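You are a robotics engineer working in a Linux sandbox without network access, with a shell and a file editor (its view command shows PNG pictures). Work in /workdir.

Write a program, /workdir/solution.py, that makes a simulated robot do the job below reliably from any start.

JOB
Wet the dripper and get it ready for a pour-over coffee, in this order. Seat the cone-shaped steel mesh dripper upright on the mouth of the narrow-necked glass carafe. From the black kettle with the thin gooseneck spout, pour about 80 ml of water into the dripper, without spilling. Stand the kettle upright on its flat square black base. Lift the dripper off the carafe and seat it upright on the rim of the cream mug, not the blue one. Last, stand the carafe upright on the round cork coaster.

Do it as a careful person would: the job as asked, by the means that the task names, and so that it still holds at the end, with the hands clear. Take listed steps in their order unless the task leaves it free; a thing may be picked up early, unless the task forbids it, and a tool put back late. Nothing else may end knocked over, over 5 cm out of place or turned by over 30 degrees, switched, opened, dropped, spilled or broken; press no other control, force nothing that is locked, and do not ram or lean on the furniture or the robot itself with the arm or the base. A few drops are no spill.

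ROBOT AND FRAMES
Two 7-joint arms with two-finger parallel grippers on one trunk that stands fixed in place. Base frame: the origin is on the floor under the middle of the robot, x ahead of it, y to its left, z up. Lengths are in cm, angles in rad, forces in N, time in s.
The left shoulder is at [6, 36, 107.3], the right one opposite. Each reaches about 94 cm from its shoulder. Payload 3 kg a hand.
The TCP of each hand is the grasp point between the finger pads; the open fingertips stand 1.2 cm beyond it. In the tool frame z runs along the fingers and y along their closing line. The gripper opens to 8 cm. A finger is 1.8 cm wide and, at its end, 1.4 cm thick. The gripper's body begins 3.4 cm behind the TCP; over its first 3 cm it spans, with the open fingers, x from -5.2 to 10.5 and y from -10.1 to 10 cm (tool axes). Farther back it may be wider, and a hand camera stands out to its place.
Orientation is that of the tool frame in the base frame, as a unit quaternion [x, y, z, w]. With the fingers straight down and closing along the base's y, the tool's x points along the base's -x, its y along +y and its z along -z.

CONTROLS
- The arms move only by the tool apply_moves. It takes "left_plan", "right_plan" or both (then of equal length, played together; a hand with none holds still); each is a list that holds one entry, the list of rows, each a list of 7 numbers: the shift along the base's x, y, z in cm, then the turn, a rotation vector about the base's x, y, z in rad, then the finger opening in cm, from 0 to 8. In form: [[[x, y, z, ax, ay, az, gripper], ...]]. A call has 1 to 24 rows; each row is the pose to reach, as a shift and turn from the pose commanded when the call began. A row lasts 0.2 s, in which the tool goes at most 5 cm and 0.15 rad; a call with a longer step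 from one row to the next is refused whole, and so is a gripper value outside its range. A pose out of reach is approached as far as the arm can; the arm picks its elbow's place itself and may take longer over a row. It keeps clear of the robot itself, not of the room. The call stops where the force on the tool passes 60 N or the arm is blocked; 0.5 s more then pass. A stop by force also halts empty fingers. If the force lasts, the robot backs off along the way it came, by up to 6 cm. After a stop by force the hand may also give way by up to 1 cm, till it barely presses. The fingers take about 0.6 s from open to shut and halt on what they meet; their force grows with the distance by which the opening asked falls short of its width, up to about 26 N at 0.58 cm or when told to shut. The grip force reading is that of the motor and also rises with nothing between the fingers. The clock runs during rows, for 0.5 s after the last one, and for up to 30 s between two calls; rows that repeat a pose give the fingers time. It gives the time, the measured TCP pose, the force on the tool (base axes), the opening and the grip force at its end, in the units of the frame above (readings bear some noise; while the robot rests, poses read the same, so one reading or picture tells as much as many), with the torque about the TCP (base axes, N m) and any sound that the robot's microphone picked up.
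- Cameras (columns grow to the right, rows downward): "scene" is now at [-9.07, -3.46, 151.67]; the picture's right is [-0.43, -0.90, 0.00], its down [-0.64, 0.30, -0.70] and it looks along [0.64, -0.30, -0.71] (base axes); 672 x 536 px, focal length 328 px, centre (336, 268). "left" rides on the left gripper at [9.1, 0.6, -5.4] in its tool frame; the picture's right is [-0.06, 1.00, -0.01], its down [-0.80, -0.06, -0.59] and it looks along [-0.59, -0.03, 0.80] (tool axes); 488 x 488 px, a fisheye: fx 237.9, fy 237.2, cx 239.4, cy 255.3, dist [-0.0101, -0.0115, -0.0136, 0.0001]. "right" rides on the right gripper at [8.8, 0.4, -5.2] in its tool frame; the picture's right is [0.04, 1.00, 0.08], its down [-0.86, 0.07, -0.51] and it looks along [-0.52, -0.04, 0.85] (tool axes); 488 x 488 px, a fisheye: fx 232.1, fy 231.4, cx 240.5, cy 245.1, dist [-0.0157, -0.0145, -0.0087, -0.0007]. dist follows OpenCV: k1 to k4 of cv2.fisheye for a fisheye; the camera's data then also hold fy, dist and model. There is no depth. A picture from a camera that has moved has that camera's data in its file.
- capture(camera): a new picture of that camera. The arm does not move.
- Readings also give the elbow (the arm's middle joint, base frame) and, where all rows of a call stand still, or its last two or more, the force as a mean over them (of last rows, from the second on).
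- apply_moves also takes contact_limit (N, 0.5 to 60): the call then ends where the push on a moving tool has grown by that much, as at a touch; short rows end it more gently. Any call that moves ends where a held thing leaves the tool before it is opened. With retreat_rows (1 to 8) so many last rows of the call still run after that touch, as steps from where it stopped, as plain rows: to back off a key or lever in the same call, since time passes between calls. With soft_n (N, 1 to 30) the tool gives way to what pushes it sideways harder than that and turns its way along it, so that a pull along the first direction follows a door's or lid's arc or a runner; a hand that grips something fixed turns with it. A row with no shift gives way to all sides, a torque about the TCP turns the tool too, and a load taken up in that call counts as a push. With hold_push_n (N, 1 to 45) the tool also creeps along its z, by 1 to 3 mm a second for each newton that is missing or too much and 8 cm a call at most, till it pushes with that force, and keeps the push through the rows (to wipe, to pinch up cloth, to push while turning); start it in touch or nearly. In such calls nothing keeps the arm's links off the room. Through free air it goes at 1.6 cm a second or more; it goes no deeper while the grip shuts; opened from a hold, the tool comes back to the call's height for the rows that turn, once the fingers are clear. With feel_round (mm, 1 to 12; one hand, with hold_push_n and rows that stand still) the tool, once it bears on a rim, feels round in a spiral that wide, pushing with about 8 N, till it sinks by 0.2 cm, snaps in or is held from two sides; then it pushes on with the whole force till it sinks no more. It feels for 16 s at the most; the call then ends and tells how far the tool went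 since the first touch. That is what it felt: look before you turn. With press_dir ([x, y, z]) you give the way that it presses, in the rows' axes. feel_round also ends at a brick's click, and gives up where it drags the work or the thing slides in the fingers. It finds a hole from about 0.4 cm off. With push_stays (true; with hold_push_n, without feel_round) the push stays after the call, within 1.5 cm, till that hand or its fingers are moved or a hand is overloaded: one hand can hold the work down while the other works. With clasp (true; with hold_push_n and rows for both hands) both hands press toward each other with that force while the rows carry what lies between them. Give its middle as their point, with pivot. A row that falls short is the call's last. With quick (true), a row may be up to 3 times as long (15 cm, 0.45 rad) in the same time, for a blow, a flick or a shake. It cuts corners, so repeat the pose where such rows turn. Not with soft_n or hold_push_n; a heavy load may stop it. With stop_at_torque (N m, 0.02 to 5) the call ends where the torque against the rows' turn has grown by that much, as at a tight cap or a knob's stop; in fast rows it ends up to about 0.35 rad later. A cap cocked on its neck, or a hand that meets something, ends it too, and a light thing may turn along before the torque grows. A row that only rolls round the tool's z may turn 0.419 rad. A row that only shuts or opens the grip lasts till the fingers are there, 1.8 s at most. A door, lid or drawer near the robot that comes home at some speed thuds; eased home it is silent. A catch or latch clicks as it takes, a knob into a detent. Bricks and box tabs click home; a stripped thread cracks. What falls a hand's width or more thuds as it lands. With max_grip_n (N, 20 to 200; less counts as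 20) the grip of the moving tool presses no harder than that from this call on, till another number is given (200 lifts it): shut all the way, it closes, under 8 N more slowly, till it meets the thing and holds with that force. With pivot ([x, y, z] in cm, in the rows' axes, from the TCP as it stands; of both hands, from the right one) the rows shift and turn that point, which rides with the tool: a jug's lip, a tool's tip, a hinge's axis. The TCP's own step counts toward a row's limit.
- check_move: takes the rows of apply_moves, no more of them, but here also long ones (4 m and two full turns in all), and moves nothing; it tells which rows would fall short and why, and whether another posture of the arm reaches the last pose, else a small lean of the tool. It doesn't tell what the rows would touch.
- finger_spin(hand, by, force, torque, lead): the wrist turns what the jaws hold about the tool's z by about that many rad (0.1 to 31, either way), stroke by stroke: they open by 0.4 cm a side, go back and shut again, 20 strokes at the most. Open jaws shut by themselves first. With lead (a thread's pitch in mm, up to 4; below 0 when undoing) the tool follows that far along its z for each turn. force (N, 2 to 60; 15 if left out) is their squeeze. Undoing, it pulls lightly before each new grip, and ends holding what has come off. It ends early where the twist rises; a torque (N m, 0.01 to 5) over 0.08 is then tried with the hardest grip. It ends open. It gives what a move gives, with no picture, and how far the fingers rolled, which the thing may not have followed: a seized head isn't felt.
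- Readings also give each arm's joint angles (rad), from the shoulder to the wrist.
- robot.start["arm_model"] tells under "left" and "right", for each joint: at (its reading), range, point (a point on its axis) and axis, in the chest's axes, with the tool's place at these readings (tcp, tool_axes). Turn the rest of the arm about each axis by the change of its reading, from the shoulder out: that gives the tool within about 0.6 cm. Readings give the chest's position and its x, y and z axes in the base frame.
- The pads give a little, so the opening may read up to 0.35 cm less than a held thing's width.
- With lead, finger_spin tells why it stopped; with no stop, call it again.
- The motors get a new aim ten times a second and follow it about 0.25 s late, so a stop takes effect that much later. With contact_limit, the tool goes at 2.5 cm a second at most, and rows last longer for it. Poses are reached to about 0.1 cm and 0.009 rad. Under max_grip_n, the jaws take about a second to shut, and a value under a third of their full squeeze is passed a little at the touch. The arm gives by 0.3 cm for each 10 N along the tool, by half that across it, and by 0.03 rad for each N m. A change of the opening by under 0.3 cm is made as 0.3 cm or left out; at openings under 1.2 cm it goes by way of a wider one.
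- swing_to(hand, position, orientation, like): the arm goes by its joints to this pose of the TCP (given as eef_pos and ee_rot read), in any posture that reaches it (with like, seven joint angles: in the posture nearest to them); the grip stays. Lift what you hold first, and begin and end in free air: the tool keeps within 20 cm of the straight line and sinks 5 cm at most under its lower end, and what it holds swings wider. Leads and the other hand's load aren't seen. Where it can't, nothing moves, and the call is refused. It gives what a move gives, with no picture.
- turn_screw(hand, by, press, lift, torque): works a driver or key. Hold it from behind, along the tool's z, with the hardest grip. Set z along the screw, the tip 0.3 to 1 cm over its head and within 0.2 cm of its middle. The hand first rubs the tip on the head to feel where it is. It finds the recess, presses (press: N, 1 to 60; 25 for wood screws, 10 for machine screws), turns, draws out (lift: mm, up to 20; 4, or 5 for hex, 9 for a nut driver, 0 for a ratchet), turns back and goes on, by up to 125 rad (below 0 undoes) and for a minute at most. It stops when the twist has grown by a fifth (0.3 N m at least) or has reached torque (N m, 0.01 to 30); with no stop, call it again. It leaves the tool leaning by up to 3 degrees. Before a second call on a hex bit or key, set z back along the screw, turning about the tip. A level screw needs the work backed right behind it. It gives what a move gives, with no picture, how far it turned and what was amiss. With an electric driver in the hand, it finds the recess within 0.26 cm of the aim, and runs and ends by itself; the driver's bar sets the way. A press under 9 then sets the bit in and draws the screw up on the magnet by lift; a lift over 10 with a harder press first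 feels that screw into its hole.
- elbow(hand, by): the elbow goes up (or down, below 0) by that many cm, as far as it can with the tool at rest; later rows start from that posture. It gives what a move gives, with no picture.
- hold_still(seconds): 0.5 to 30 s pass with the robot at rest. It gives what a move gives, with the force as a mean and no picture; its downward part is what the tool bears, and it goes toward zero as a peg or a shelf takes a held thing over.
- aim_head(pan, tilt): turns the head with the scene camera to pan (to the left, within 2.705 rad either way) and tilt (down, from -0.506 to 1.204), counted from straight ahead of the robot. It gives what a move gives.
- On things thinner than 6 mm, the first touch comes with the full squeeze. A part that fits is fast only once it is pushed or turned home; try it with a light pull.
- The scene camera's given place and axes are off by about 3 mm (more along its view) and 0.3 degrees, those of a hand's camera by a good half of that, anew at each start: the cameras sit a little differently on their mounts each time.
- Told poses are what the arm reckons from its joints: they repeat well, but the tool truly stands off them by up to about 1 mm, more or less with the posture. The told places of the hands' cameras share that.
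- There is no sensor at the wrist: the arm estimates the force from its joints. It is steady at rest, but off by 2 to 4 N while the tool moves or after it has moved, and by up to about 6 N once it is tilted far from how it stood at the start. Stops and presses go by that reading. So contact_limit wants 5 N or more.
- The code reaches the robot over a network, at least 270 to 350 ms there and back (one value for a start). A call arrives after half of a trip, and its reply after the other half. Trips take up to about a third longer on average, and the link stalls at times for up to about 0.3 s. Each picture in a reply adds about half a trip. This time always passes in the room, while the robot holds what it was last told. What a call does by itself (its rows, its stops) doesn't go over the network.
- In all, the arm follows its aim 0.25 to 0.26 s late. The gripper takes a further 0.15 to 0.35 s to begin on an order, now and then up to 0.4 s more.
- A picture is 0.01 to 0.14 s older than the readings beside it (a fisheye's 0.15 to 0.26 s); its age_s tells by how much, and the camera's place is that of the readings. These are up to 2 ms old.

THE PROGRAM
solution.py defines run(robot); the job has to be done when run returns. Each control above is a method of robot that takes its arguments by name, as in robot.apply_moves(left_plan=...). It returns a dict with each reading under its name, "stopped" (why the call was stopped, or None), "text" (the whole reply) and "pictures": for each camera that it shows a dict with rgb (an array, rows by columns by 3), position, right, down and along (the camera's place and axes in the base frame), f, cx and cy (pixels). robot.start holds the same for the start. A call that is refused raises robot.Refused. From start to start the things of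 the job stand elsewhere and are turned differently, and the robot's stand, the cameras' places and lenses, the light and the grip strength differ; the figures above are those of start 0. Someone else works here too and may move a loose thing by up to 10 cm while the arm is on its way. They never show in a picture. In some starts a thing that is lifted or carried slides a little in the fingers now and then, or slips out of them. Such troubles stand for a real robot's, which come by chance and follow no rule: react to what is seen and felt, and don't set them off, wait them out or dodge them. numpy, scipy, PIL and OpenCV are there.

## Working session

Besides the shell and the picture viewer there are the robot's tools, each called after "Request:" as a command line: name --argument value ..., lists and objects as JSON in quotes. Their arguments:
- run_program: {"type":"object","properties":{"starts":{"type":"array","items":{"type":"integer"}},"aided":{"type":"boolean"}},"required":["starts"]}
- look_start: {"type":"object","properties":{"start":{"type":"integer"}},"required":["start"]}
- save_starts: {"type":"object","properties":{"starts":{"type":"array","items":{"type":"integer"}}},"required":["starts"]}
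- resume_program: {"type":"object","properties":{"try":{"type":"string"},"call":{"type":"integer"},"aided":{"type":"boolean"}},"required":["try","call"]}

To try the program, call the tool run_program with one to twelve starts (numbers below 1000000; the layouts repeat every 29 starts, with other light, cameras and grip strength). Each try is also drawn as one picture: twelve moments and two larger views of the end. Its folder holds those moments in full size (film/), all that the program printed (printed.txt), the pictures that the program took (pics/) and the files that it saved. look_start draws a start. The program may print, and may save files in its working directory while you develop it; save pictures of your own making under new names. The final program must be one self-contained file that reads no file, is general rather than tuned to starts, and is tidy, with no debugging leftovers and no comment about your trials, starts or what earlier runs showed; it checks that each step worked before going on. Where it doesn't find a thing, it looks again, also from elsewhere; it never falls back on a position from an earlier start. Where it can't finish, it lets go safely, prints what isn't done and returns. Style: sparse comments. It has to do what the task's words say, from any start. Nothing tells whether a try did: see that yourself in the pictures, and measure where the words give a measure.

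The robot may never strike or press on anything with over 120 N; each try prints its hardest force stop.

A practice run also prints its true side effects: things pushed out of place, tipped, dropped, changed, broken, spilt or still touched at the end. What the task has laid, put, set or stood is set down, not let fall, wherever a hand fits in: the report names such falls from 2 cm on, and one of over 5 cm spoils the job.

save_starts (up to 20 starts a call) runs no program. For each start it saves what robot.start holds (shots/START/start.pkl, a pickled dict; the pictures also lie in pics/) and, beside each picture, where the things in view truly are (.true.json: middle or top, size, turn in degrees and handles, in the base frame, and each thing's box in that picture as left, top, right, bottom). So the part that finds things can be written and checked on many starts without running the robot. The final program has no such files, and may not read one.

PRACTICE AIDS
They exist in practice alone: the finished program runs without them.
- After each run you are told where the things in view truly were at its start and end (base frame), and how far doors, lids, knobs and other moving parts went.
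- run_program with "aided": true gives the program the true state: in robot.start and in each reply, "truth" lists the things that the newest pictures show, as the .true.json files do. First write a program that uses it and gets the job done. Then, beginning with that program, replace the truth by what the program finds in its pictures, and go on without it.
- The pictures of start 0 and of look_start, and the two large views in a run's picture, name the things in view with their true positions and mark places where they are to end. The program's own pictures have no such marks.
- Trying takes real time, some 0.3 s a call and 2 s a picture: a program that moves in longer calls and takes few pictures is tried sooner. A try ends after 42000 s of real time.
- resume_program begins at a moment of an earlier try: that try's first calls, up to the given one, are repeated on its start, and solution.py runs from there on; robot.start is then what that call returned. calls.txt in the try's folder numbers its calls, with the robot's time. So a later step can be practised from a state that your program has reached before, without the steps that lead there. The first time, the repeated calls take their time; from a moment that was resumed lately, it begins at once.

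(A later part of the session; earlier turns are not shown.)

```bash
cd /workdir && ls && wc -l p1_vision.py p2_arm.py p3_job.py hooks.py dev.py && cat mk.sh
```

```text
D.py
__pycache__
body.py
cam.py
data.py
dev.py
hooks.py
lay.py
lib0.py
mk.sh
mont.py
p1_vision.py
p2_arm.py
p3_job.py
pics
runs
shots
solution.py
start0
t1.py
t2.py
t3.py
t4.py
t5.py
t6.py
t7.py
t8.py
tab.py
  614 p1_vision.py
  120 p2_arm.py
  565 p3_job.py
   41 hooks.py
   44 dev.py
 1384 total
#!/bin/bash
cd /workdir
if [ "$1" = final ]; then cat p1_vision.py p2_arm.py p3_job.py > solution.py
elif [ -n "$1" ]; then cat p1_vision.py p2_arm.py "$@" dev.py > solution.py
else cat p1_vision.py p2_arm.py p3_job.py hooks.py dev.py > solution.py; fi
python -m py_compile solution.py
```

```bash
cd /workdir && cat p1_vision.py
```

```text
"""Wets a pour-over dripper: dripper onto carafe, pour, kettle onto base, dripper onto mug, carafe onto coaster."""
from collections import namedtuple
from copy import copy
from itertools import product

import cv2
import numpy as np
from scipy import ndimage
from scipy.optimize import least_squares
from scipy.spatial.transform import Rotation as Rot
from scipy.special import ndtr
from scipy.stats import trim_mean

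rad = np.radians
UP = np.array([0.0, 0.0, 1.0])

# The outline by which a thing is known: rough radius and height (cm), its kind of edge, the share that must show.
Shape = namedtuple("Shape", "radius height edge share")
SHAPES = {
    "dripper": Shape(5.675, 7.25, "line", 0.75),
    "carafe": Shape(3.32, 17.45, "line", 0.42),
    "mug": Shape(3.875, 9.7, "band", 0.8),
    "coaster": Shape(5.135, 0.5, "step", 0.75),
    "kettle": Shape(5.13, 14.7, "line", 0.55),
    "base": Shape(8.2, 2.6, "step", 0.7),
}
BASE_HALF, BASE_HEIGHT = SHAPES["base"][:2]
WALL_SLOPE = rad(26)
WATER_RADIUS, WATER_OPACITY = 3.83, 0.4
# Profiles as (distance from the axis, height over the foot); they are scaled to the ring that is found.
SPOUT = np.array([(10.4, 5.2), (11.0, 7.7), (11.4, 10.0), (12.0, 11.8), (12.9, 13.3), (13.8, 14.0), (14.7, 14.1)])
SPOUT_TIP = np.array([16.1, 0.0, 13.85])
HANDLES = {
    "dripper": np.array([(6.2, 5.9), (7.0, 5.8), (7.7, 5.7), (8.3, 5.3), (8.7, 4.5), (8.7, 3.3)]),
    "mug": np.array([(4.7, 8.3), (5.4, 8.3), (6.1, 8.2), (6.8, 7.9), (7.3, 7.2), (7.5, 6.0)]),
    "kettle": np.array([(11.6, 10.5), (12.0, 12.0), (13.2, 13.7), (14.0, 14.0), (14.8, 14.1), (15.5, 14.0)]),
}
# Upright cylinders that enclose a thing: distance from its axis, radius, bottom, top.
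BULK = {
    "dripper": [(0, 5.6, 0, 7.4), (7.8, 1.4, 1, 6.2)],
    "carafe": [(0, 4.2, 0, 11.5), (0, 3.4, 11.5, 17.6)],
    "mug": [(0, 4.0, 0, 9.8), (5.4, 1.0, 1, 8.8), (7.2, 0.9, 1, 8.8)],
    "kettle": [(0, 7.7, 0, 18.1), (-10.5, 3.2, 4, 14.6), (12.5, 3.8, 2, 14.6)],
}
SLIDE_SLACK = {"dripper": [0.3, 0.1, 0.3, 0.03, 0.1, 0.05], "kettle": [0.3, 0.05, 0.2, 0.005, 0.1, 0.005]}
DRIPPER_SAG = [0, -0.03, -0.05, rad(-2.7), 0, 0]
WORK_AREA = (18.0, 102.0, -92.0, 36.0)


# ---------------------------------------------------------------- geometry

def unit(v):
    return v / (np.linalg.norm(v, axis=-1, keepdims=True) + 1e-12)


def heading(angle):
    return np.stack([np.cos(angle), np.sin(angle), np.zeros_like(angle, float)], -1)


def bearing(v):
    return np.arctan2(v[1], v[0])


def wrap(angle):
    return (angle + np.pi) % (2 * np.pi) - np.pi


def turns(n):
    return np.arange(n) * 2 * np.pi / n


def apart(a, b):
    return np.linalg.norm((np.asarray(a) - b)[..., :2], axis=-1)


def at_height(p, z):
    return np.array([p[0], p[1], z], float)


def around(p, reach):
    return p[0] - reach, p[0] + reach, p[1] - reach, p[1] + reach


def level_grid(area, z, step):
    x, y = np.meshgrid(np.arange(area[0], area[1], step), np.arange(area[2], area[3], step), indexing="ij")
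    return np.stack([x, y, np.full_like(x, z)], -1).astype(np.float32)


def circle(centre, radius, lean=None, n=72):
    out, along = heading(turns(n)), heading(turns(n) + np.pi / 2)
    if lean is not None:
        out, along = lean.apply(out), lean.apply(along)
    return centre + radius * out, along


# ---------------------------------------------------------------- pictures

class View:
    """A hand camera's picture, with the hand itself masked out."""

    def __init__(self, picture, tcp, rot, opening, mount=np.zeros(6)):
        self.cam = picture
        self.tcp, self.rot = tcp, rot
        self.eye = np.asarray(picture["position"], np.float32)
        self.axes = np.array([picture["right"], picture["down"], picture["along"]], np.float32)
        self.rgb = cv2.GaussianBlur(np.asarray(picture["rgb"], np.float32), (0, 0), 0.6)
        self.clear = self._clear_pixels(opening)
        self.remount(mount)

    def remount(self, mount):
        """Corrects the camera's pose by a shift and a turn in its own axes."""
        self.eye = (self.eye + mount[:3] @ self.axes).astype(np.float32)
        self.axes = Rot.from_rotvec(mount[3:] @ self.axes).apply(self.axes).astype(np.float32)

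    def hide(self, points):
        hull = cv2.convexHull(np.round(self.project(points)).astype(np.int32))
        cv2.fillConvexPoly(self.clear, hull, 0)

    def _distortion(self, theta):
        t, k = np.minimum(theta, 1.25) ** 2, [float(c) for c in self.cam["dist"]]
        return 1 + t * (k[0] + t * (k[1] + t * (k[2] + t * k[3])))

    def _clear_pixels(self, opening):
        v, u = np.indices(self.rgb.shape[:2], np.float32)
        x, y = (u - self.cam["cx"]) / self.cam["f"], (v - self.cam["cy"]) / self.cam["fy"]
        r = theta = np.hypot(x, y) + 1e-6
        for _ in range(5):
            theta = r / self._distortion(theta)
        rays = np.stack([x / r * np.sin(theta), y / r * np.sin(theta), np.cos(theta)], -1)
        rays = rays @ self.axes @ self.rot.as_matrix() + 1e-9
        eye = self.rot.inv().apply(self.eye - self.tcp)
        boxes = [((-3, -10.5, -10), (2.4, 10.5, -3.2))]
        for side in (-1, 1):
            inner = side * (opening / 2 - 0.2)
            boxes.append(((-1.2, inner, -1), (1.2, inner + side * 1.9, 1.5)))
            boxes.append(((-1.3, inner + side * 0.7, -3.5), (1.3, inner + side * 3, -0.8)))
        clear = r * self.cam["f"] < 0.47 * self.rgb.shape[0]
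        for a, b in boxes:
            ta, tb = (a - eye) / rays, (b - eye) / rays
            clear &= np.maximum(np.minimum(ta, tb).max(-1), 0) > np.maximum(ta, tb).min(-1)
        return clear.astype(np.float32)

    def project(self, points):
        q = (points - self.eye) @ self.axes.T
        r = np.hypot(q[..., 0], q[..., 1]) + 1e-6
        theta = np.arctan2(r, q[..., 2])
        s = theta * self._distortion(theta) / r
        return np.stack([self.cam["cx"] + self.cam["f"] * s * q[..., 0],
                         self.cam["cy"] + self.cam["fy"] * s * q[..., 1]], -1) - 0.5

    def pixels(self, uv):
        """Colours at these pixels, and which of them show the room."""
        lead = uv.shape[:-1]
        grid = np.ascontiguousarray(uv.reshape(lead[0], -1, 2), np.float32)
        return (cv2.remap(self.rgb, grid, None, cv2.INTER_LINEAR).reshape(*lead, 3),
                cv2.remap(self.clear, grid, None, cv2.INTER_NEAREST).reshape(lead) > 0)

    def look(self, points):
        return self.pixels(self.project(points))


def colours(views, points):
    found = [rgb[seen] for rgb, seen in (view.look(points) for view in views)]
    found = np.concatenate(found)
    return found if len(found) else np.full((1, 3), np.nan)


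def saturation(rgb):
    return np.ptp(rgb, axis=-1) / (rgb.max(-1) + 15)


def blur(image, sigma):
    return cv2.GaussianBlur(image, (0, 0), sigma)


def table_height(views, low=55.0, high=95.0):
    """The level at which the pictures agree best."""
    def agreement(z, step):
        grid = level_grid((25, 80, -70, 25), z, step)
        total = squares = 0
        for view in views:
            rgb, seen = view.look(grid)
            grey = rgb.mean(-1)
            detail = blur(grey, 0.7) - blur(grey, 3)
            detail = seen * detail / np.sqrt(blur(detail ** 2, 4) + 1)
            total, squares = total + detail, squares + detail ** 2
        return (total ** 2 - squares).sum() / squares.sum()

    z = max(np.arange(low, high, 1.0), key=lambda z: agreement(z, 0.6))
    # Flat things that lie on the table raise the best match a little.
    return max(np.arange(z - 1.4, z + 1.1, 0.2), key=lambda z: agreement(z, 0.3)) - 0.3


def edge_field(views, grid):
    """Edge directions (as doubled angles) of the pictures laid onto a level grid, and their cover."""
    field = np.zeros((3, *grid.shape[:2]), np.float32)
    for view in views:
        rgb, seen = view.look(grid)
        root = np.sqrt(rgb + 10)
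        gx, gy = cv2.Sobel(root, -1, 0, 1), cv2.Sobel(root, -1, 1, 0)
        xx, yy, xy = (blur(np.einsum("ijk,ijk->ij", a, b), 0.7) for a, b in ((gx, gx), (gy, gy), (gx, gy)))
        steep = (view.eye[2] - grid[..., 2]) / np.linalg.norm(grid - view.eye, axis=-1)
        weight = seen * np.clip((steep - 0.45) / 0.4, 0, 1)
        gain = weight / (xx + yy + 3.0)
        field += [(xx - yy) * gain, 2 * xy * gain, weight]
    return field


def outline_match(field, points, normals, step):
    half = int(np.abs(points[:, :2]).max() / step) + 3
    cell = points[:, :2] / step + half
    low, part = np.floor(cell).astype(int), cell % 1
    kernels = np.zeros((3, 2 * half + 1, 2 * half + 1), np.float32)
    for kernel, value in zip(kernels, (np.cos(2 * normals), np.sin(2 * normals), 1.0)):
        for i, j in np.ndindex(2, 2):
            share = np.abs((1 - i - part[:, 0]) * (1 - j - part[:, 1])) / len(points)
            np.add.at(kernel, (low[:, 0] + i, low[:, 1] + j), share * value)
    a, b, cover = (cv2.filter2D(f, -1, k, borderType=cv2.BORDER_CONSTANT) for f, k in zip(field, kernels))
    return (a + b) / (np.maximum(cover, 0.7) + 0.15)


def outline_search(views, area, heights, outlines, count, step=0.25):
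    """The best places for level outlines, given as {label: (points, normal angles)}."""
    peaks = []
    for z in heights:
        grid = level_grid(area, z, step)
        field = edge_field(views, grid)
        for label, (points, normals) in outlines.items():
            score = outline_match(field, points, normals, step)
            top = (score >= cv2.dilate(score, np.ones((9, 9)))) & (score > 0.25)
            peaks += [(s, p.astype(float), label) for s, p in zip(score[top], grid[top])]
    best = []
    for peak in sorted(peaks, key=lambda peak: -peak[0]):
        if len(best) < count and all(apart(peak[1], other[1]) > 1.5 for other in best):
            best.append(peak)
    return best


def trace(view, points, tangents, edge, reach):
    """Finds the edge across each point of a curve: its pixel, the curve's normal, its contrast, whether seen."""
    uv = view.project(points)
    along = view.project(points + 0.05 * tangents) - uv
    along = unit(along)
    across = along[:, ::-1] * [1, -1]
    per_cm = view.cam["f"] / np.linalg.norm(points - view.eye, axis=1).mean()
    least, width = {"step": (2, 0), "line": (3, 0.45), "band": (4, 0.8), "dark": (4, 1.3)}[edge]
    gap = max(least, round(width * per_cm))
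    offsets = np.arange(-int(2 * reach) - gap - 1, int(2 * reach) + gap + 2) / 2
    line = uv[:, None] + offsets[:, None] * across[:, None]
    strips = [view.pixels(line + k * along[:, None]) for k in (-1.2, 0, 1.2)]
    root = np.sqrt(sum(rgb for rgb, _ in strips) / 3 + 10)
    if edge == "step":
        response = np.linalg.norm(root[:, 2 * gap:] - root[:, :-2 * gap], axis=-1)
    else:
        grey = root.mean(-1) * (-1 if edge == "dark" else 1)
        a, b = grey[:, 2 * gap:], grey[:, :-2 * gap]
        response = 2 * grey[:, gap:-gap] - a - b - 0.7 * np.abs(a - b)
    offsets = offsets[gap:-gap]
    k = 1 + (response * np.exp(-0.5 * (offsets / reach) ** 2))[:, 1:-1].argmax(1)
    before, peak, after = (response[np.arange(len(k)), k + d] for d in (-1, 0, 1))
    shift = np.clip((after - before) / np.maximum(2 * (2 * peak - before - after), 1e-6), -1, 1) / 2
    return uv + (offsets[k] + shift)[:, None] * across, across, peak, strips[1][1].all(1)


def fit_curves(views, curves, start, slack, reaches=(4, 2.5, 1.5)):
    """Fits curves(params, view) -> [(points, tangents, edge)] to the pictures; gives params and the share that fits."""
    start = params = np.array(start, float)
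    for reach in reaches:
        found = [[trace(view, *curve, reach) for curve in curves(params, view)] for view in views]
        pixel, across, contrast, seen = (np.concatenate([f[k] for fs in found for f in fs]) for k in range(4))
        weight = seen * np.clip(contrast / 0.8, 0, 1)

        def misses(q):
            uv = np.concatenate([view.project(curve[0]) for view in views for curve in curves(q, view)])
            return ((uv - pixel) * across).sum(1)

        def residuals(change):
            miss, soft = weight * misses(params + change), 0.3 * reach
            return np.r_[np.sign(miss) * soft * np.sqrt(np.log1p((miss / soft) ** 2)), (params + change - start) / slack]

        params = params + least_squares(residuals, np.zeros_like(params), max_nfev=25).x
    good = seen & (contrast > 0.25) & (np.abs(misses(params)) < 0.7 * reaches[-1])
    return params, good.sum() / max(seen.sum(), 0.5 * len(seen))


# ---------------------------------------------------------------- finding things

class Thing:
    """Where a thing's ring (or top) is, its size, and the way its handle (the kettle's spout) points."""

    def __init__(self, name, top, radius, quality):
        self.name, self.top, self.radius, self.quality = name, np.array(top, float), radius, quality
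        self.height, self.yaw = SHAPES[name].height, 0.0

    @property
    def foot(self):
        return self.top - self.height * UP

    @property
    def scale(self):
        shape = SHAPES[self.name]
        return np.array([self.radius / shape.radius, self.height / shape.height])

    def points(self, profile, yaw=None):
        out, up = (np.atleast_2d(profile) * self.scale).T
        return self.foot + out[:, None] * heading(self.yaw if yaw is None else yaw) + up[:, None] * UP


def clearance(points, things):
    """The least distance between these points and the things."""
    least = 10.0
    for thing in things:
        for out, radius, bottom, top in BULK.get(thing.name, []):
            low, high = thing.points([(out, bottom), (out, top)])
            above = np.maximum(points[..., 2] - high[2], low[2] - points[..., 2])
            least = min(least, np.maximum(apart(points, low) - radius * thing.scale[0], above).min())
    return least


def facing(views, point, count=4):
    """The views that look down on a point most steeply."""
    def steepness(view):
        return -unit(point - view.eye)[2] * view.look(circle(point, 4.0, n=12)[0])[1].mean()
    ranked = sorted(views, key=steepness, reverse=True)[:count]
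    return ranked[:2] + [view for view in ranked[2:] if steepness(view) > 0.65]


def fit_ring(views, name, top, radius, known_size=False):
    slack = [3, 3, 0.002, 0.05] if known_size else [3, 3, 3, 1]
    q, quality = fit_curves(views, lambda q, _: [(*circle(q[:3], q[3]), SHAPES[name].edge)], [*top, radius], slack)
    return Thing(name, q[:3], q[3], quality)


def disc_support(views, centre, radius):
    return fit_curves(views, lambda q, _: [(*circle(q[:3], q[3]), "step")], [*centre, radius],
                      [0.05, 0.05, 0.1, 0.1], (2.5, 1.5))[1]


def ramp(value, bad, good):
    return float(np.clip(np.nan_to_num((value - bad) / (good - bad)), 0, 1))


def likeness(views, thing, floors):
    """How much a ring looks like the thing that it is taken for, from 0 to 1."""
    shape, top, radius = SHAPES[thing.name], thing.top, thing.radius
    size = radius / shape.radius
    misfit = min(abs(top[2] - floor - size * shape.height) for floor in floors) / (0.6 + 0.05 * shape.height)
    score = thing.quality * ramp(abs(size - 0.97), 0.17, 0.1) * ramp(misfit, 2.5, 1)
    inside = colours(views, np.concatenate([circle(top, k * radius)[0] for k in (0.5, 0.65, 0.8)]))
    fill, rim = np.median(inside, 0), np.median(colours(views, circle(top, radius)[0]), 0)
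    if thing.name == "dripper":
        return score * ramp(saturation(fill), 0.4, 0.22) * ramp(fill.mean(), 30, 55) * ramp(rim.mean(), 75, 115) \
            * ramp(rim.mean() / fill.mean(), 0.8, 1.15)
    if thing.name == "mug":
        return score * ramp(rim.mean(), 130, 175) * ramp(rim[0] / rim[2], 0.85, 0.97) \
            * ramp(rim.mean() / fill.mean(), 0.95, 1.15) * ramp(saturation(fill), 0.5, 0.32)
    if thing.name == "coaster":
        return score * ramp(fill[0] / fill[2], 1.05, 1.25) * ramp(fill[1] / fill[0], 0.6, 0.72) \
            * ramp(inside.mean(1).std() / fill.mean(), 0.3, 0.14)
    if thing.name == "carafe":
        bottom = disc_support(views, top - 16.6 * size * UP, 3.9 * size)
        return score ** 0.7 * ramp(bottom, 0.3, 0.7) * ramp(saturation(fill), 0.1, 0.3) * ramp(fill.mean(), 35, 65)
    knob = disc_support(views, top + 2.8 * size * UP, 2.0 * size)
    return score ** 0.7 * ramp(knob, 0.3, 0.7) * ramp(fill.mean(), 170, 120) * ramp(saturation(fill), 0.5, 0.32)


def handle_yaw(views, thing):
    """The direction in which a handle or spout stands out from its background."""
    yaws = turns(180)
    points = np.array([thing.points(HANDLES[thing.name], yaw) for yaw in yaws])
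    side = 1.2 * heading(yaws + np.pi / 2)[:, None]
    total = count = 0
    for view in views:
        (mid, seen), (a, _), (b, _) = (view.look(points + k * side) for k in (0, -1, 1))
        if thing.name == "mug":
            mid, a, b = (np.log(rgb.min(-1) + 20) for rgb in (mid, a, b))
        else:
            mid, a, b = (-np.log(rgb.max(-1) + 20) for rgb in (mid, a, b))
        total = total + (seen * np.clip(mid - np.maximum(a, b), 0, 0.5)).mean(1)
        count = count + seen.mean(1)
    score = ndimage.gaussian_filter1d(total / (count + 0.5), 1.0, mode="wrap")
    yaw = yaws[score.argmax()]
    if thing.name == "kettle":
        def spout(q, _):
            p = thing.points(ndimage.zoom(HANDLES["kettle"], (4, 1), order=1), q[0])
            return [(p, unit(np.gradient(p, axis=0)), "dark")]
        yaw = fit_curves(views, spout, [yaw], [0.1])[0][0]
    return wrap(yaw)


def square(half, yaw, n=40):
    normals = np.repeat(yaw + turns(4), n)
    along = heading(normals + np.pi / 2)
    return half * (heading(normals) + np.tile(np.linspace(-0.85, 0.85, n), 4)[:, None] * along), normals


def fit_base(views, top, half, yaw, known_size=False):
    def outline(q, view):
        points, normals = square(q[3], q[4], 18)
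        wall_shows = heading(normals - q[4] + yaw) @ (view.eye - top) > half
        points = q[:3] + points - np.where(wall_shows, 0.85, 0.1)[:, None] * BASE_HEIGHT * UP
        return [(points, heading(normals + np.pi / 2), "step")]

    q, quality = fit_curves(views, outline, [*top, half, yaw], [3, 3, 0.002, 0.01 if known_size else 1, 1])
    base = Thing("base", q[:3], q[3], quality)
    base.yaw = q[4]
    return base


def find_base(views, area, table):
    outlines = {(half, yaw): square(half, yaw) for half in BASE_HALF * np.arange(0.88, 1.1, 0.04)
                for yaw in rad(np.arange(0, 90, 4.5))}
    found = []
    for _, top, (half, yaw) in outline_search(views, area, [table + 0.8 * BASE_HEIGHT], outlines, 8, 0.4):
        near = facing(views, top)
        base = fit_base(near, at_height(top, table + BASE_HEIGHT * half / BASE_HALF), half, yaw)
        fill = colours(near, np.concatenate([base.top + square(k * base.radius, base.yaw)[0] for k in (0.4, 0.6, 0.8)]))
        beside = colours(near, at_height(base.top, table) + square(1.3 * base.radius, base.yaw)[0])
        dark = np.mean(fill.max(-1) < 0.7 * np.median(beside.max(-1)))
        plug = disc_support(near, base.top + 0.3 * UP, 0.2 * base.radius)
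        base.quality *= ramp(dark, 0.4, 0.8) * ramp(plug, 0.25, 0.6)
        found.append(base)
    return found


def find(views, name, area, floors, like=None):
    """The best match for a thing that stands on one of these levels, or None; like gives its size."""
    shape = SHAPES[name]
    if name == "base":
        found = find_base(views, area, floors[0])
    else:
        radii = [like.radius] if like else shape.radius * np.arange(0.86, 1.1, 0.03)
        sizes = np.linspace(0.87, 1.07, 2 + int(shape.height / 3)) if shape.height > 3 else np.ones(1)
        heights = np.add.outer(floors, [like.height] if like else sizes * shape.height).ravel()
        outlines = {r: (r * heading(turns(180)), turns(180)) for r in radii}
        found = []
        for _, top, radius in outline_search(views, area, heights, outlines, 30 if name == "carafe" else 10):
            near = facing(views, top)
            thing = fit_ring(near, name, top, radius, known_size=bool(like))
            thing.quality = likeness(near, thing, floors)
            found.append(thing)
    best = max(found, key=lambda thing: thing.quality, default=None)
    if best is None or best.quality < max(0.42, 0.8 * shape.share):
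        return None
    best.height = min((best.top[2] - floor for floor in floors), key=lambda h: abs(h - shape.height))
    if name in HANDLES:
        best.yaw = handle_yaw(facing(views, best.top, 6), best)
    return best


def confirm(views, thing):
    """The thing with its place refined, or None if it is no longer about there."""
    if thing.name == "base":
        seen = fit_base(views, thing.top, thing.radius, thing.yaw, known_size=True)
    else:
        seen = fit_ring(views, thing.name, thing.top, thing.radius, known_size=True)
        seen.yaw = thing.yaw
    seen.height = thing.height
    return seen if seen.quality > SHAPES[thing.name].share and apart(seen.top, thing.top) < 1.0 else None


def calibrate(views, things):
    """Refines the rings together with the way the camera sits on its bracket."""
    def curves(q, view):
        back = Rot.from_rotvec(-q[3:6] @ view.axes)
        rings = [circle(ring[:3], ring[3], n=48) for ring in q[6:].reshape(-1, 4)]
        return [(view.eye + back.apply(points - view.eye - q[:3] @ view.axes), along, SHAPES[thing.name].edge)
                for thing, (points, along) in zip(things, rings) if -unit(thing.top - view.eye)[2] > 0.55]

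    start = np.concatenate([np.zeros(6)] + [[*thing.top, thing.radius] for thing in things])
    views = [view for view in views if curves(start, view)]
    q, _ = fit_curves(views, curves, start, [0.05] * 3 + [0.001] * 3 + [1.0] * (len(start) - 6), (4, 2.5, 1.5, 1.5))
    for thing, ring in zip(things, q[6:].reshape(-1, 4)):
        thing.top, thing.radius = ring[:3], ring[3]
    return q[:6]


# ---------------------------------------------------------------- things in the hand

def near_arc(eye, radius, z, half):
    angles = bearing(eye) + np.linspace(-half, half, 24)
    return radius * heading(angles) + z * UP, heading(angles + np.pi / 2), "step"


def flanks(eye, low, high):
    """The two outlines of a cone between two (radius, height) pairs."""
    slope = (high[0] - low[0]) / (high[1] - low[1])
    half = np.arccos(np.clip((low[0] + slope * (eye[2] - low[1])) / np.hypot(*eye[:2]), -1, 1))
    ends = [[r * heading(bearing(eye) + side) + z * UP for r, z in (low, high)] for side in (-half, half)]
    return [(np.linspace(a, b, 14), np.tile(unit(b - a), (14, 1)), "step") for a, b in ends]


def outlines_of(name, eye):
    """The curves by which a thing shows from this place, in its own unscaled frame."""
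    radius, height = SHAPES[name][:2]
    if name == "dripper":
        return [(*circle(height * UP, radius, n=48), "line"), near_arc(eye, 5.1, 0.1, 1.7),
                *flanks(eye, (2.75, 2.0), (4.95, 6.2))]
    out, up = ndimage.zoom(SPOUT, (7, 1), order=1).T
    spout = np.c_[out, 0 * out, up]
    return [(spout, unit(np.gradient(spout, axis=0)), "dark"), near_arc(eye, 7.5, 0.1, 1.1),
            *flanks(eye, (7.5, 1.5), (5.45, 13.0))]


def stands_as_noted(view, thing):
    """Whether a picture from the side shows a thing at its noted place."""
    scale = thing.scale[[0, 0, 1]]
    outlines = outlines_of(thing.name, (view.eye - thing.foot) / scale)
    shift, share = fit_curves([view], lambda q, _: [(thing.foot + q + p * scale, *rest) for p, *rest in outlines],
                              np.zeros(3), 0.2, (6, 4, 2.5))
    return share > 0.55 and np.linalg.norm(shift) < 1.2


class Hold:
    """How a thing sits in a hand. Its frame has the origin at its foot and x toward its handle or spout."""

    def __init__(self, arm, thing, pivot=np.zeros(3)):
        self.arm, self.thing, self.pivot = arm, thing, pivot
        self.foot = arm.to_tool(thing.foot)
        self.turn = arm.rot.inv() * Rot.from_rotvec(thing.yaw * UP)
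        self.scale = thing.scale[[0, 0, 1]]

    @property
    def rot(self):
        return self.arm.rot * self.turn

    def in_tool(self, points):
        return self.foot + self.turn.apply(points * self.scale)

    def in_base(self, points):
        return self.arm.to_base(self.in_tool(points))

    def hand_for(self, place, rot, point=np.zeros(3)):
        """The hand's pose that brings a point of the thing to this place, with the thing turned so."""
        hand = rot * self.turn.inv()
        return place - hand.apply(self.in_tool(point)), hand

    def _slid(self, slide):
        turn = Rot.from_rotvec(slide[3:])
        return self.pivot + slide[:3] + turn.apply(self.foot - self.pivot), turn * self.turn

    def slide(self, slide):
        self.foot, self.turn = self._slid(np.asarray(slide, float))

    def shift_of(self, point, slide):
        foot, turn = self._slid(slide)
        return np.linalg.norm(foot + turn.apply(point * self.scale) - self.in_tool(point))

    def measure(self, view, pitches, reaches):
        """How the thing has slid, sought from these turns about the closing line, and the share that fits."""
        def curves(slide, _):
            foot, turn = self._slid(slide)
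            return [(self.arm.to_base(foot + turn.apply(points * self.scale)), (self.arm.rot * turn).apply(along), edge)
                    for points, along, edge in outlines]

        eye = self.turn.inv().apply(self.arm.to_tool(view.eye) - self.foot) / self.scale
        outlines = outlines_of(self.thing.name, eye)
        fits = [fit_curves([view], curves, [0, 0, 0, 0, pitch, 0], SLIDE_SLACK[self.thing.name], reaches)
                for pitch in pitches]
        return max(fits, key=lambda fit: fit[1])

    def hide_in(self, view):
        for out, radius, bottom, top in BULK[self.thing.name]:
            rings = [circle(np.array([out, 0, z]), radius, n=24)[0] for z in (bottom, top)]
            view.hide(self.in_base(np.concatenate(rings)))
        return view


# ---------------------------------------------------------------- water

class Gauge:
    """Tells the water that has come into the carafe from the rise of the far edge of its surface."""

    def __init__(self, views, carafe, poured):
        radius = WATER_RADIUS * carafe.scale[1]
        self.area, self.poured = np.pi * radius ** 2, poured
        self.heights = np.arange(-0.4, 7.0, 0.04)
        arc = radius * heading(bearing(carafe.top - views[0].eye) + np.linspace(-0.85, 0.85, 31))
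        self.points = carafe.foot + arc + self.heights[:, None, None] * UP
        self.beside = np.concatenate([circle(carafe.foot, k * radius)[0] for k in (1.7, 2.1, 2.5)])
        self.light = views[0].look(self.beside)[0]
        self.before = np.mean([self._strip(view) for view in views], 0)

        profile = trim_mean(self.before, 0.2, axis=1)
        blue = profile @ [-1.0, 0.3, 0.7]
        drop = -ndimage.gaussian_filter1d(blue, 2, order=1)
        edge = self.heights[np.argmax(drop * np.exp(-0.5 * (self.heights - 1.6 - poured / self.area) ** 2))]
        near = np.abs(self.heights - edge) < 0.9
        self.start, self.softness = least_squares(
            lambda q: (q[2] * ndtr((q[0] - self.heights) / q[1]) + q[3] - blue)[near], [edge, 0.2, 20, blue.mean()],
            bounds=([edge - 0.4, 0.08, 0, -300], [edge + 0.4, 0.4, 300, 300])).x[:2]
        tint, dry = np.polyfit(self._below(0)[near], profile[near], 1)
        self.contrast = np.linalg.norm(tint)
        first_dry = np.searchsorted(self.heights[:-1], self.start + 2 * self.softness)
        behind = self.before[np.maximum(np.arange(len(self.heights)), first_dry)]
        self.tint = tint - WATER_OPACITY * (behind - dry)

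    def _strip(self, view):
        return view.look(self.points)[0] * np.median((self.light + 5) / (view.look(self.beside)[0] + 5), 0)

    def _below(self, rise):
        return ndtr((self.start + rise - self.heights) / self.softness)

    def read(self, view):
        """The water poured so far, in ml."""
        strength = (self.tint ** 2).sum((1, 2))
        wet = ((self._strip(view) - self.before) * self.tint).sum((1, 2)) / strength
        weight = np.sqrt(np.minimum(strength / strength[0], 1))

        def misfit(q):
            return np.r_[weight * (q[1] * (self._below(q[0]) - self._below(0)) - wet), 1.5 * (q[1] - 1)]

        rise = min(np.arange(0, 4.5, 0.1), key=lambda h: np.sum(misfit([h, 1]) ** 2))
        return self.poured + self.area * least_squares(misfit, [rise, 1]).x[0]
```

```bash
cd /workdir && cat p2_arm.py
```

```text
# ---------------------------------------------------------------- arms

class Trouble(Exception):
    """A step that cannot be finished."""


def spin(angle, axis=UP):
    return Rot.from_rotvec(angle * np.asarray(axis, float))


def hand_pose(yaw, pitch=np.pi / 2):
    """Fingers toward yaw and pitch below level, closing on a level line; the camera trails them."""
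    z, y = heading(yaw) * np.cos(pitch) - UP * np.sin(pitch), heading(yaw + np.pi / 2)
    return Rot.from_matrix(np.c_[np.cross(y, z), y, z])


def rim_pinch(side):
    """Fingers along the dripper's wall, on the side that faces this way."""
    return spin(WALL_SLOPE, heading(side + np.pi / 2)) * hand_pose(side - np.pi / 2)


def hand_points(opening):
    """Points on the outside of the gripper, its camera and its fingers, in the tool frame."""
    body = [(x, y, -3.4) for x in (-3, 2.5) for y in np.linspace(-10, 10, 9)]
    camera = [(x, y, -3.4) for x in (-5.2, 5, 8, 11) for y in (-3, 0, 3)]
    fingers = [(x, side * (opening / 2 + out), z) for x in (-1, 1) for side in (-1, 1) for out, z in ((1.4, 1.2), (2.7, -1.5))]
    return np.array(body + camera + fingers)


class Arm:
    def __init__(self, robot, side):
        self.robot, self.side = robot, side
        self.shoulder = np.array([6.0, 36.0 if side == "left" else -36.0, 107.3])
        self.mid_yaw = rad(-60 if side == "left" else 60)
        self.mount = np.zeros(6)
        self.opening = 8.0
        self.read(robot.start)

    def read(self, reply):
        self.pos = np.array(reply[f"{self.side}_eef_pos"], float)
        self.rot = Rot.from_quat(reply[f"{self.side}_ee_rot"])
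        self.width = reply[f"{self.side}_gripper_width"]
        self.force = np.array(reply[f"{self.side}_wrist_force"], float)
        self.stopped = reply.get("stopped")

    @property
    def ahead(self):
        return self.rot.apply(UP)

    def to_tool(self, points):
        return self.rot.inv().apply(points - self.pos)

    def to_base(self, points):
        return self.pos + self.rot.apply(points)

    def _stretch(self, pos, rot):
        """The distance from the shoulder to the wrist for a pose."""
        along, across = rot.apply(UP), pos - 21 * rot.apply(UP) - self.shoulder
        return np.hypot(across @ along, np.linalg.norm(np.cross(across, along)) - 8.8)

    def strain(self, pos, rot):
        """By how much a pose is too near or too far for the arm."""
        stretch = self._stretch(pos, rot)
        return max(0.0, 24 - stretch, stretch - 69)

    def within_reach(self, pos, rot):
        out = heading(bearing(pos - self.shoulder))
        return pos + min(range(-30, 21), key=lambda k: 100 * self.strain(pos + k * out, rot) + abs(k)) * out

    def _yaw(self, rot):
        return wrap(bearing(rot.apply([0, 1, 0])) - np.pi / 2 - self.mid_yaw)

    def _rows(self, poses):
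        rows = [[*(pos - self.pos), *(rot * self.rot.inv()).as_rotvec(), self.opening] for pos, rot in poses]
        return {f"{self.side}_plan": [np.array(rows).tolist()]}

    def _path(self, pos, rot, step, turn, point):
        """Poses that take a point of the tool along a line, turning the way that the wrist allows."""
        yaw = self._yaw(rot) - self._yaw(self.rot)
        lean = (spin(-yaw) * rot * self.rot.inv()).as_rotvec()
        start, end = self.to_base(point), pos + rot.apply(point)
        angle = abs(yaw) + np.linalg.norm(lean)
        length = np.linalg.norm(end - start) + angle * np.linalg.norm(point)
        shares = np.linspace(0, 1, 2 + int(max(length / step, angle / turn)))[1:]
        rots = [spin(t * yaw) * spin(t, lean) * self.rot for t in shares]
        return [(start + t * (end - start) - r.apply(point), r) for t, r in zip(shares, rots)]

    def try_move(self, pos, rot=None, step=4.0, turn=0.13, point=np.zeros(3), **options):
        """Moves to a pose and tells whether the hand got there unhindered."""
        rot = self.rot if rot is None else rot
        poses = self._path(pos, rot, step, turn, point)
        for k in range(0, len(poses), 24):
            part = poses[k:k + 24]
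            self.read(self.robot.apply_moves(**self._rows(part), **options))
            miss, twist = np.linalg.norm(part[-1][0] - self.pos), (part[-1][1] * self.rot.inv()).magnitude()
            if self.stopped or miss > 0.8 or twist > 0.06:
                return False
        return True

    def move(self, pos, rot=None, **options):
        if not self.try_move(pos, rot, **options):
            raise Trouble(f"the {self.side} hand could not get to {np.round(pos)} ({self.stopped or 'out of reach'})")

    def approach(self, pos, rot):
        """Goes slowly into a grip. The force reading drifts, so it takes a second touch to give up."""
        if not self.try_move(pos, rot, step=0.5, contact_limit=8):
            self.move(pos, rot, step=0.3, contact_limit=8)

    def grip(self, opening):
        self.opening = float(opening)
        self.read(self.robot.apply_moves(**self._rows([(self.pos, self.rot)] * 4)))

    def rest(self, seconds):
        self.read(self.robot.hold_still(seconds=seconds))

    def look(self):
        picture = self.robot.capture(camera=self.side)["pictures"][self.side]
        return View(picture, self.pos, self.rot, self.width, self.mount)
```

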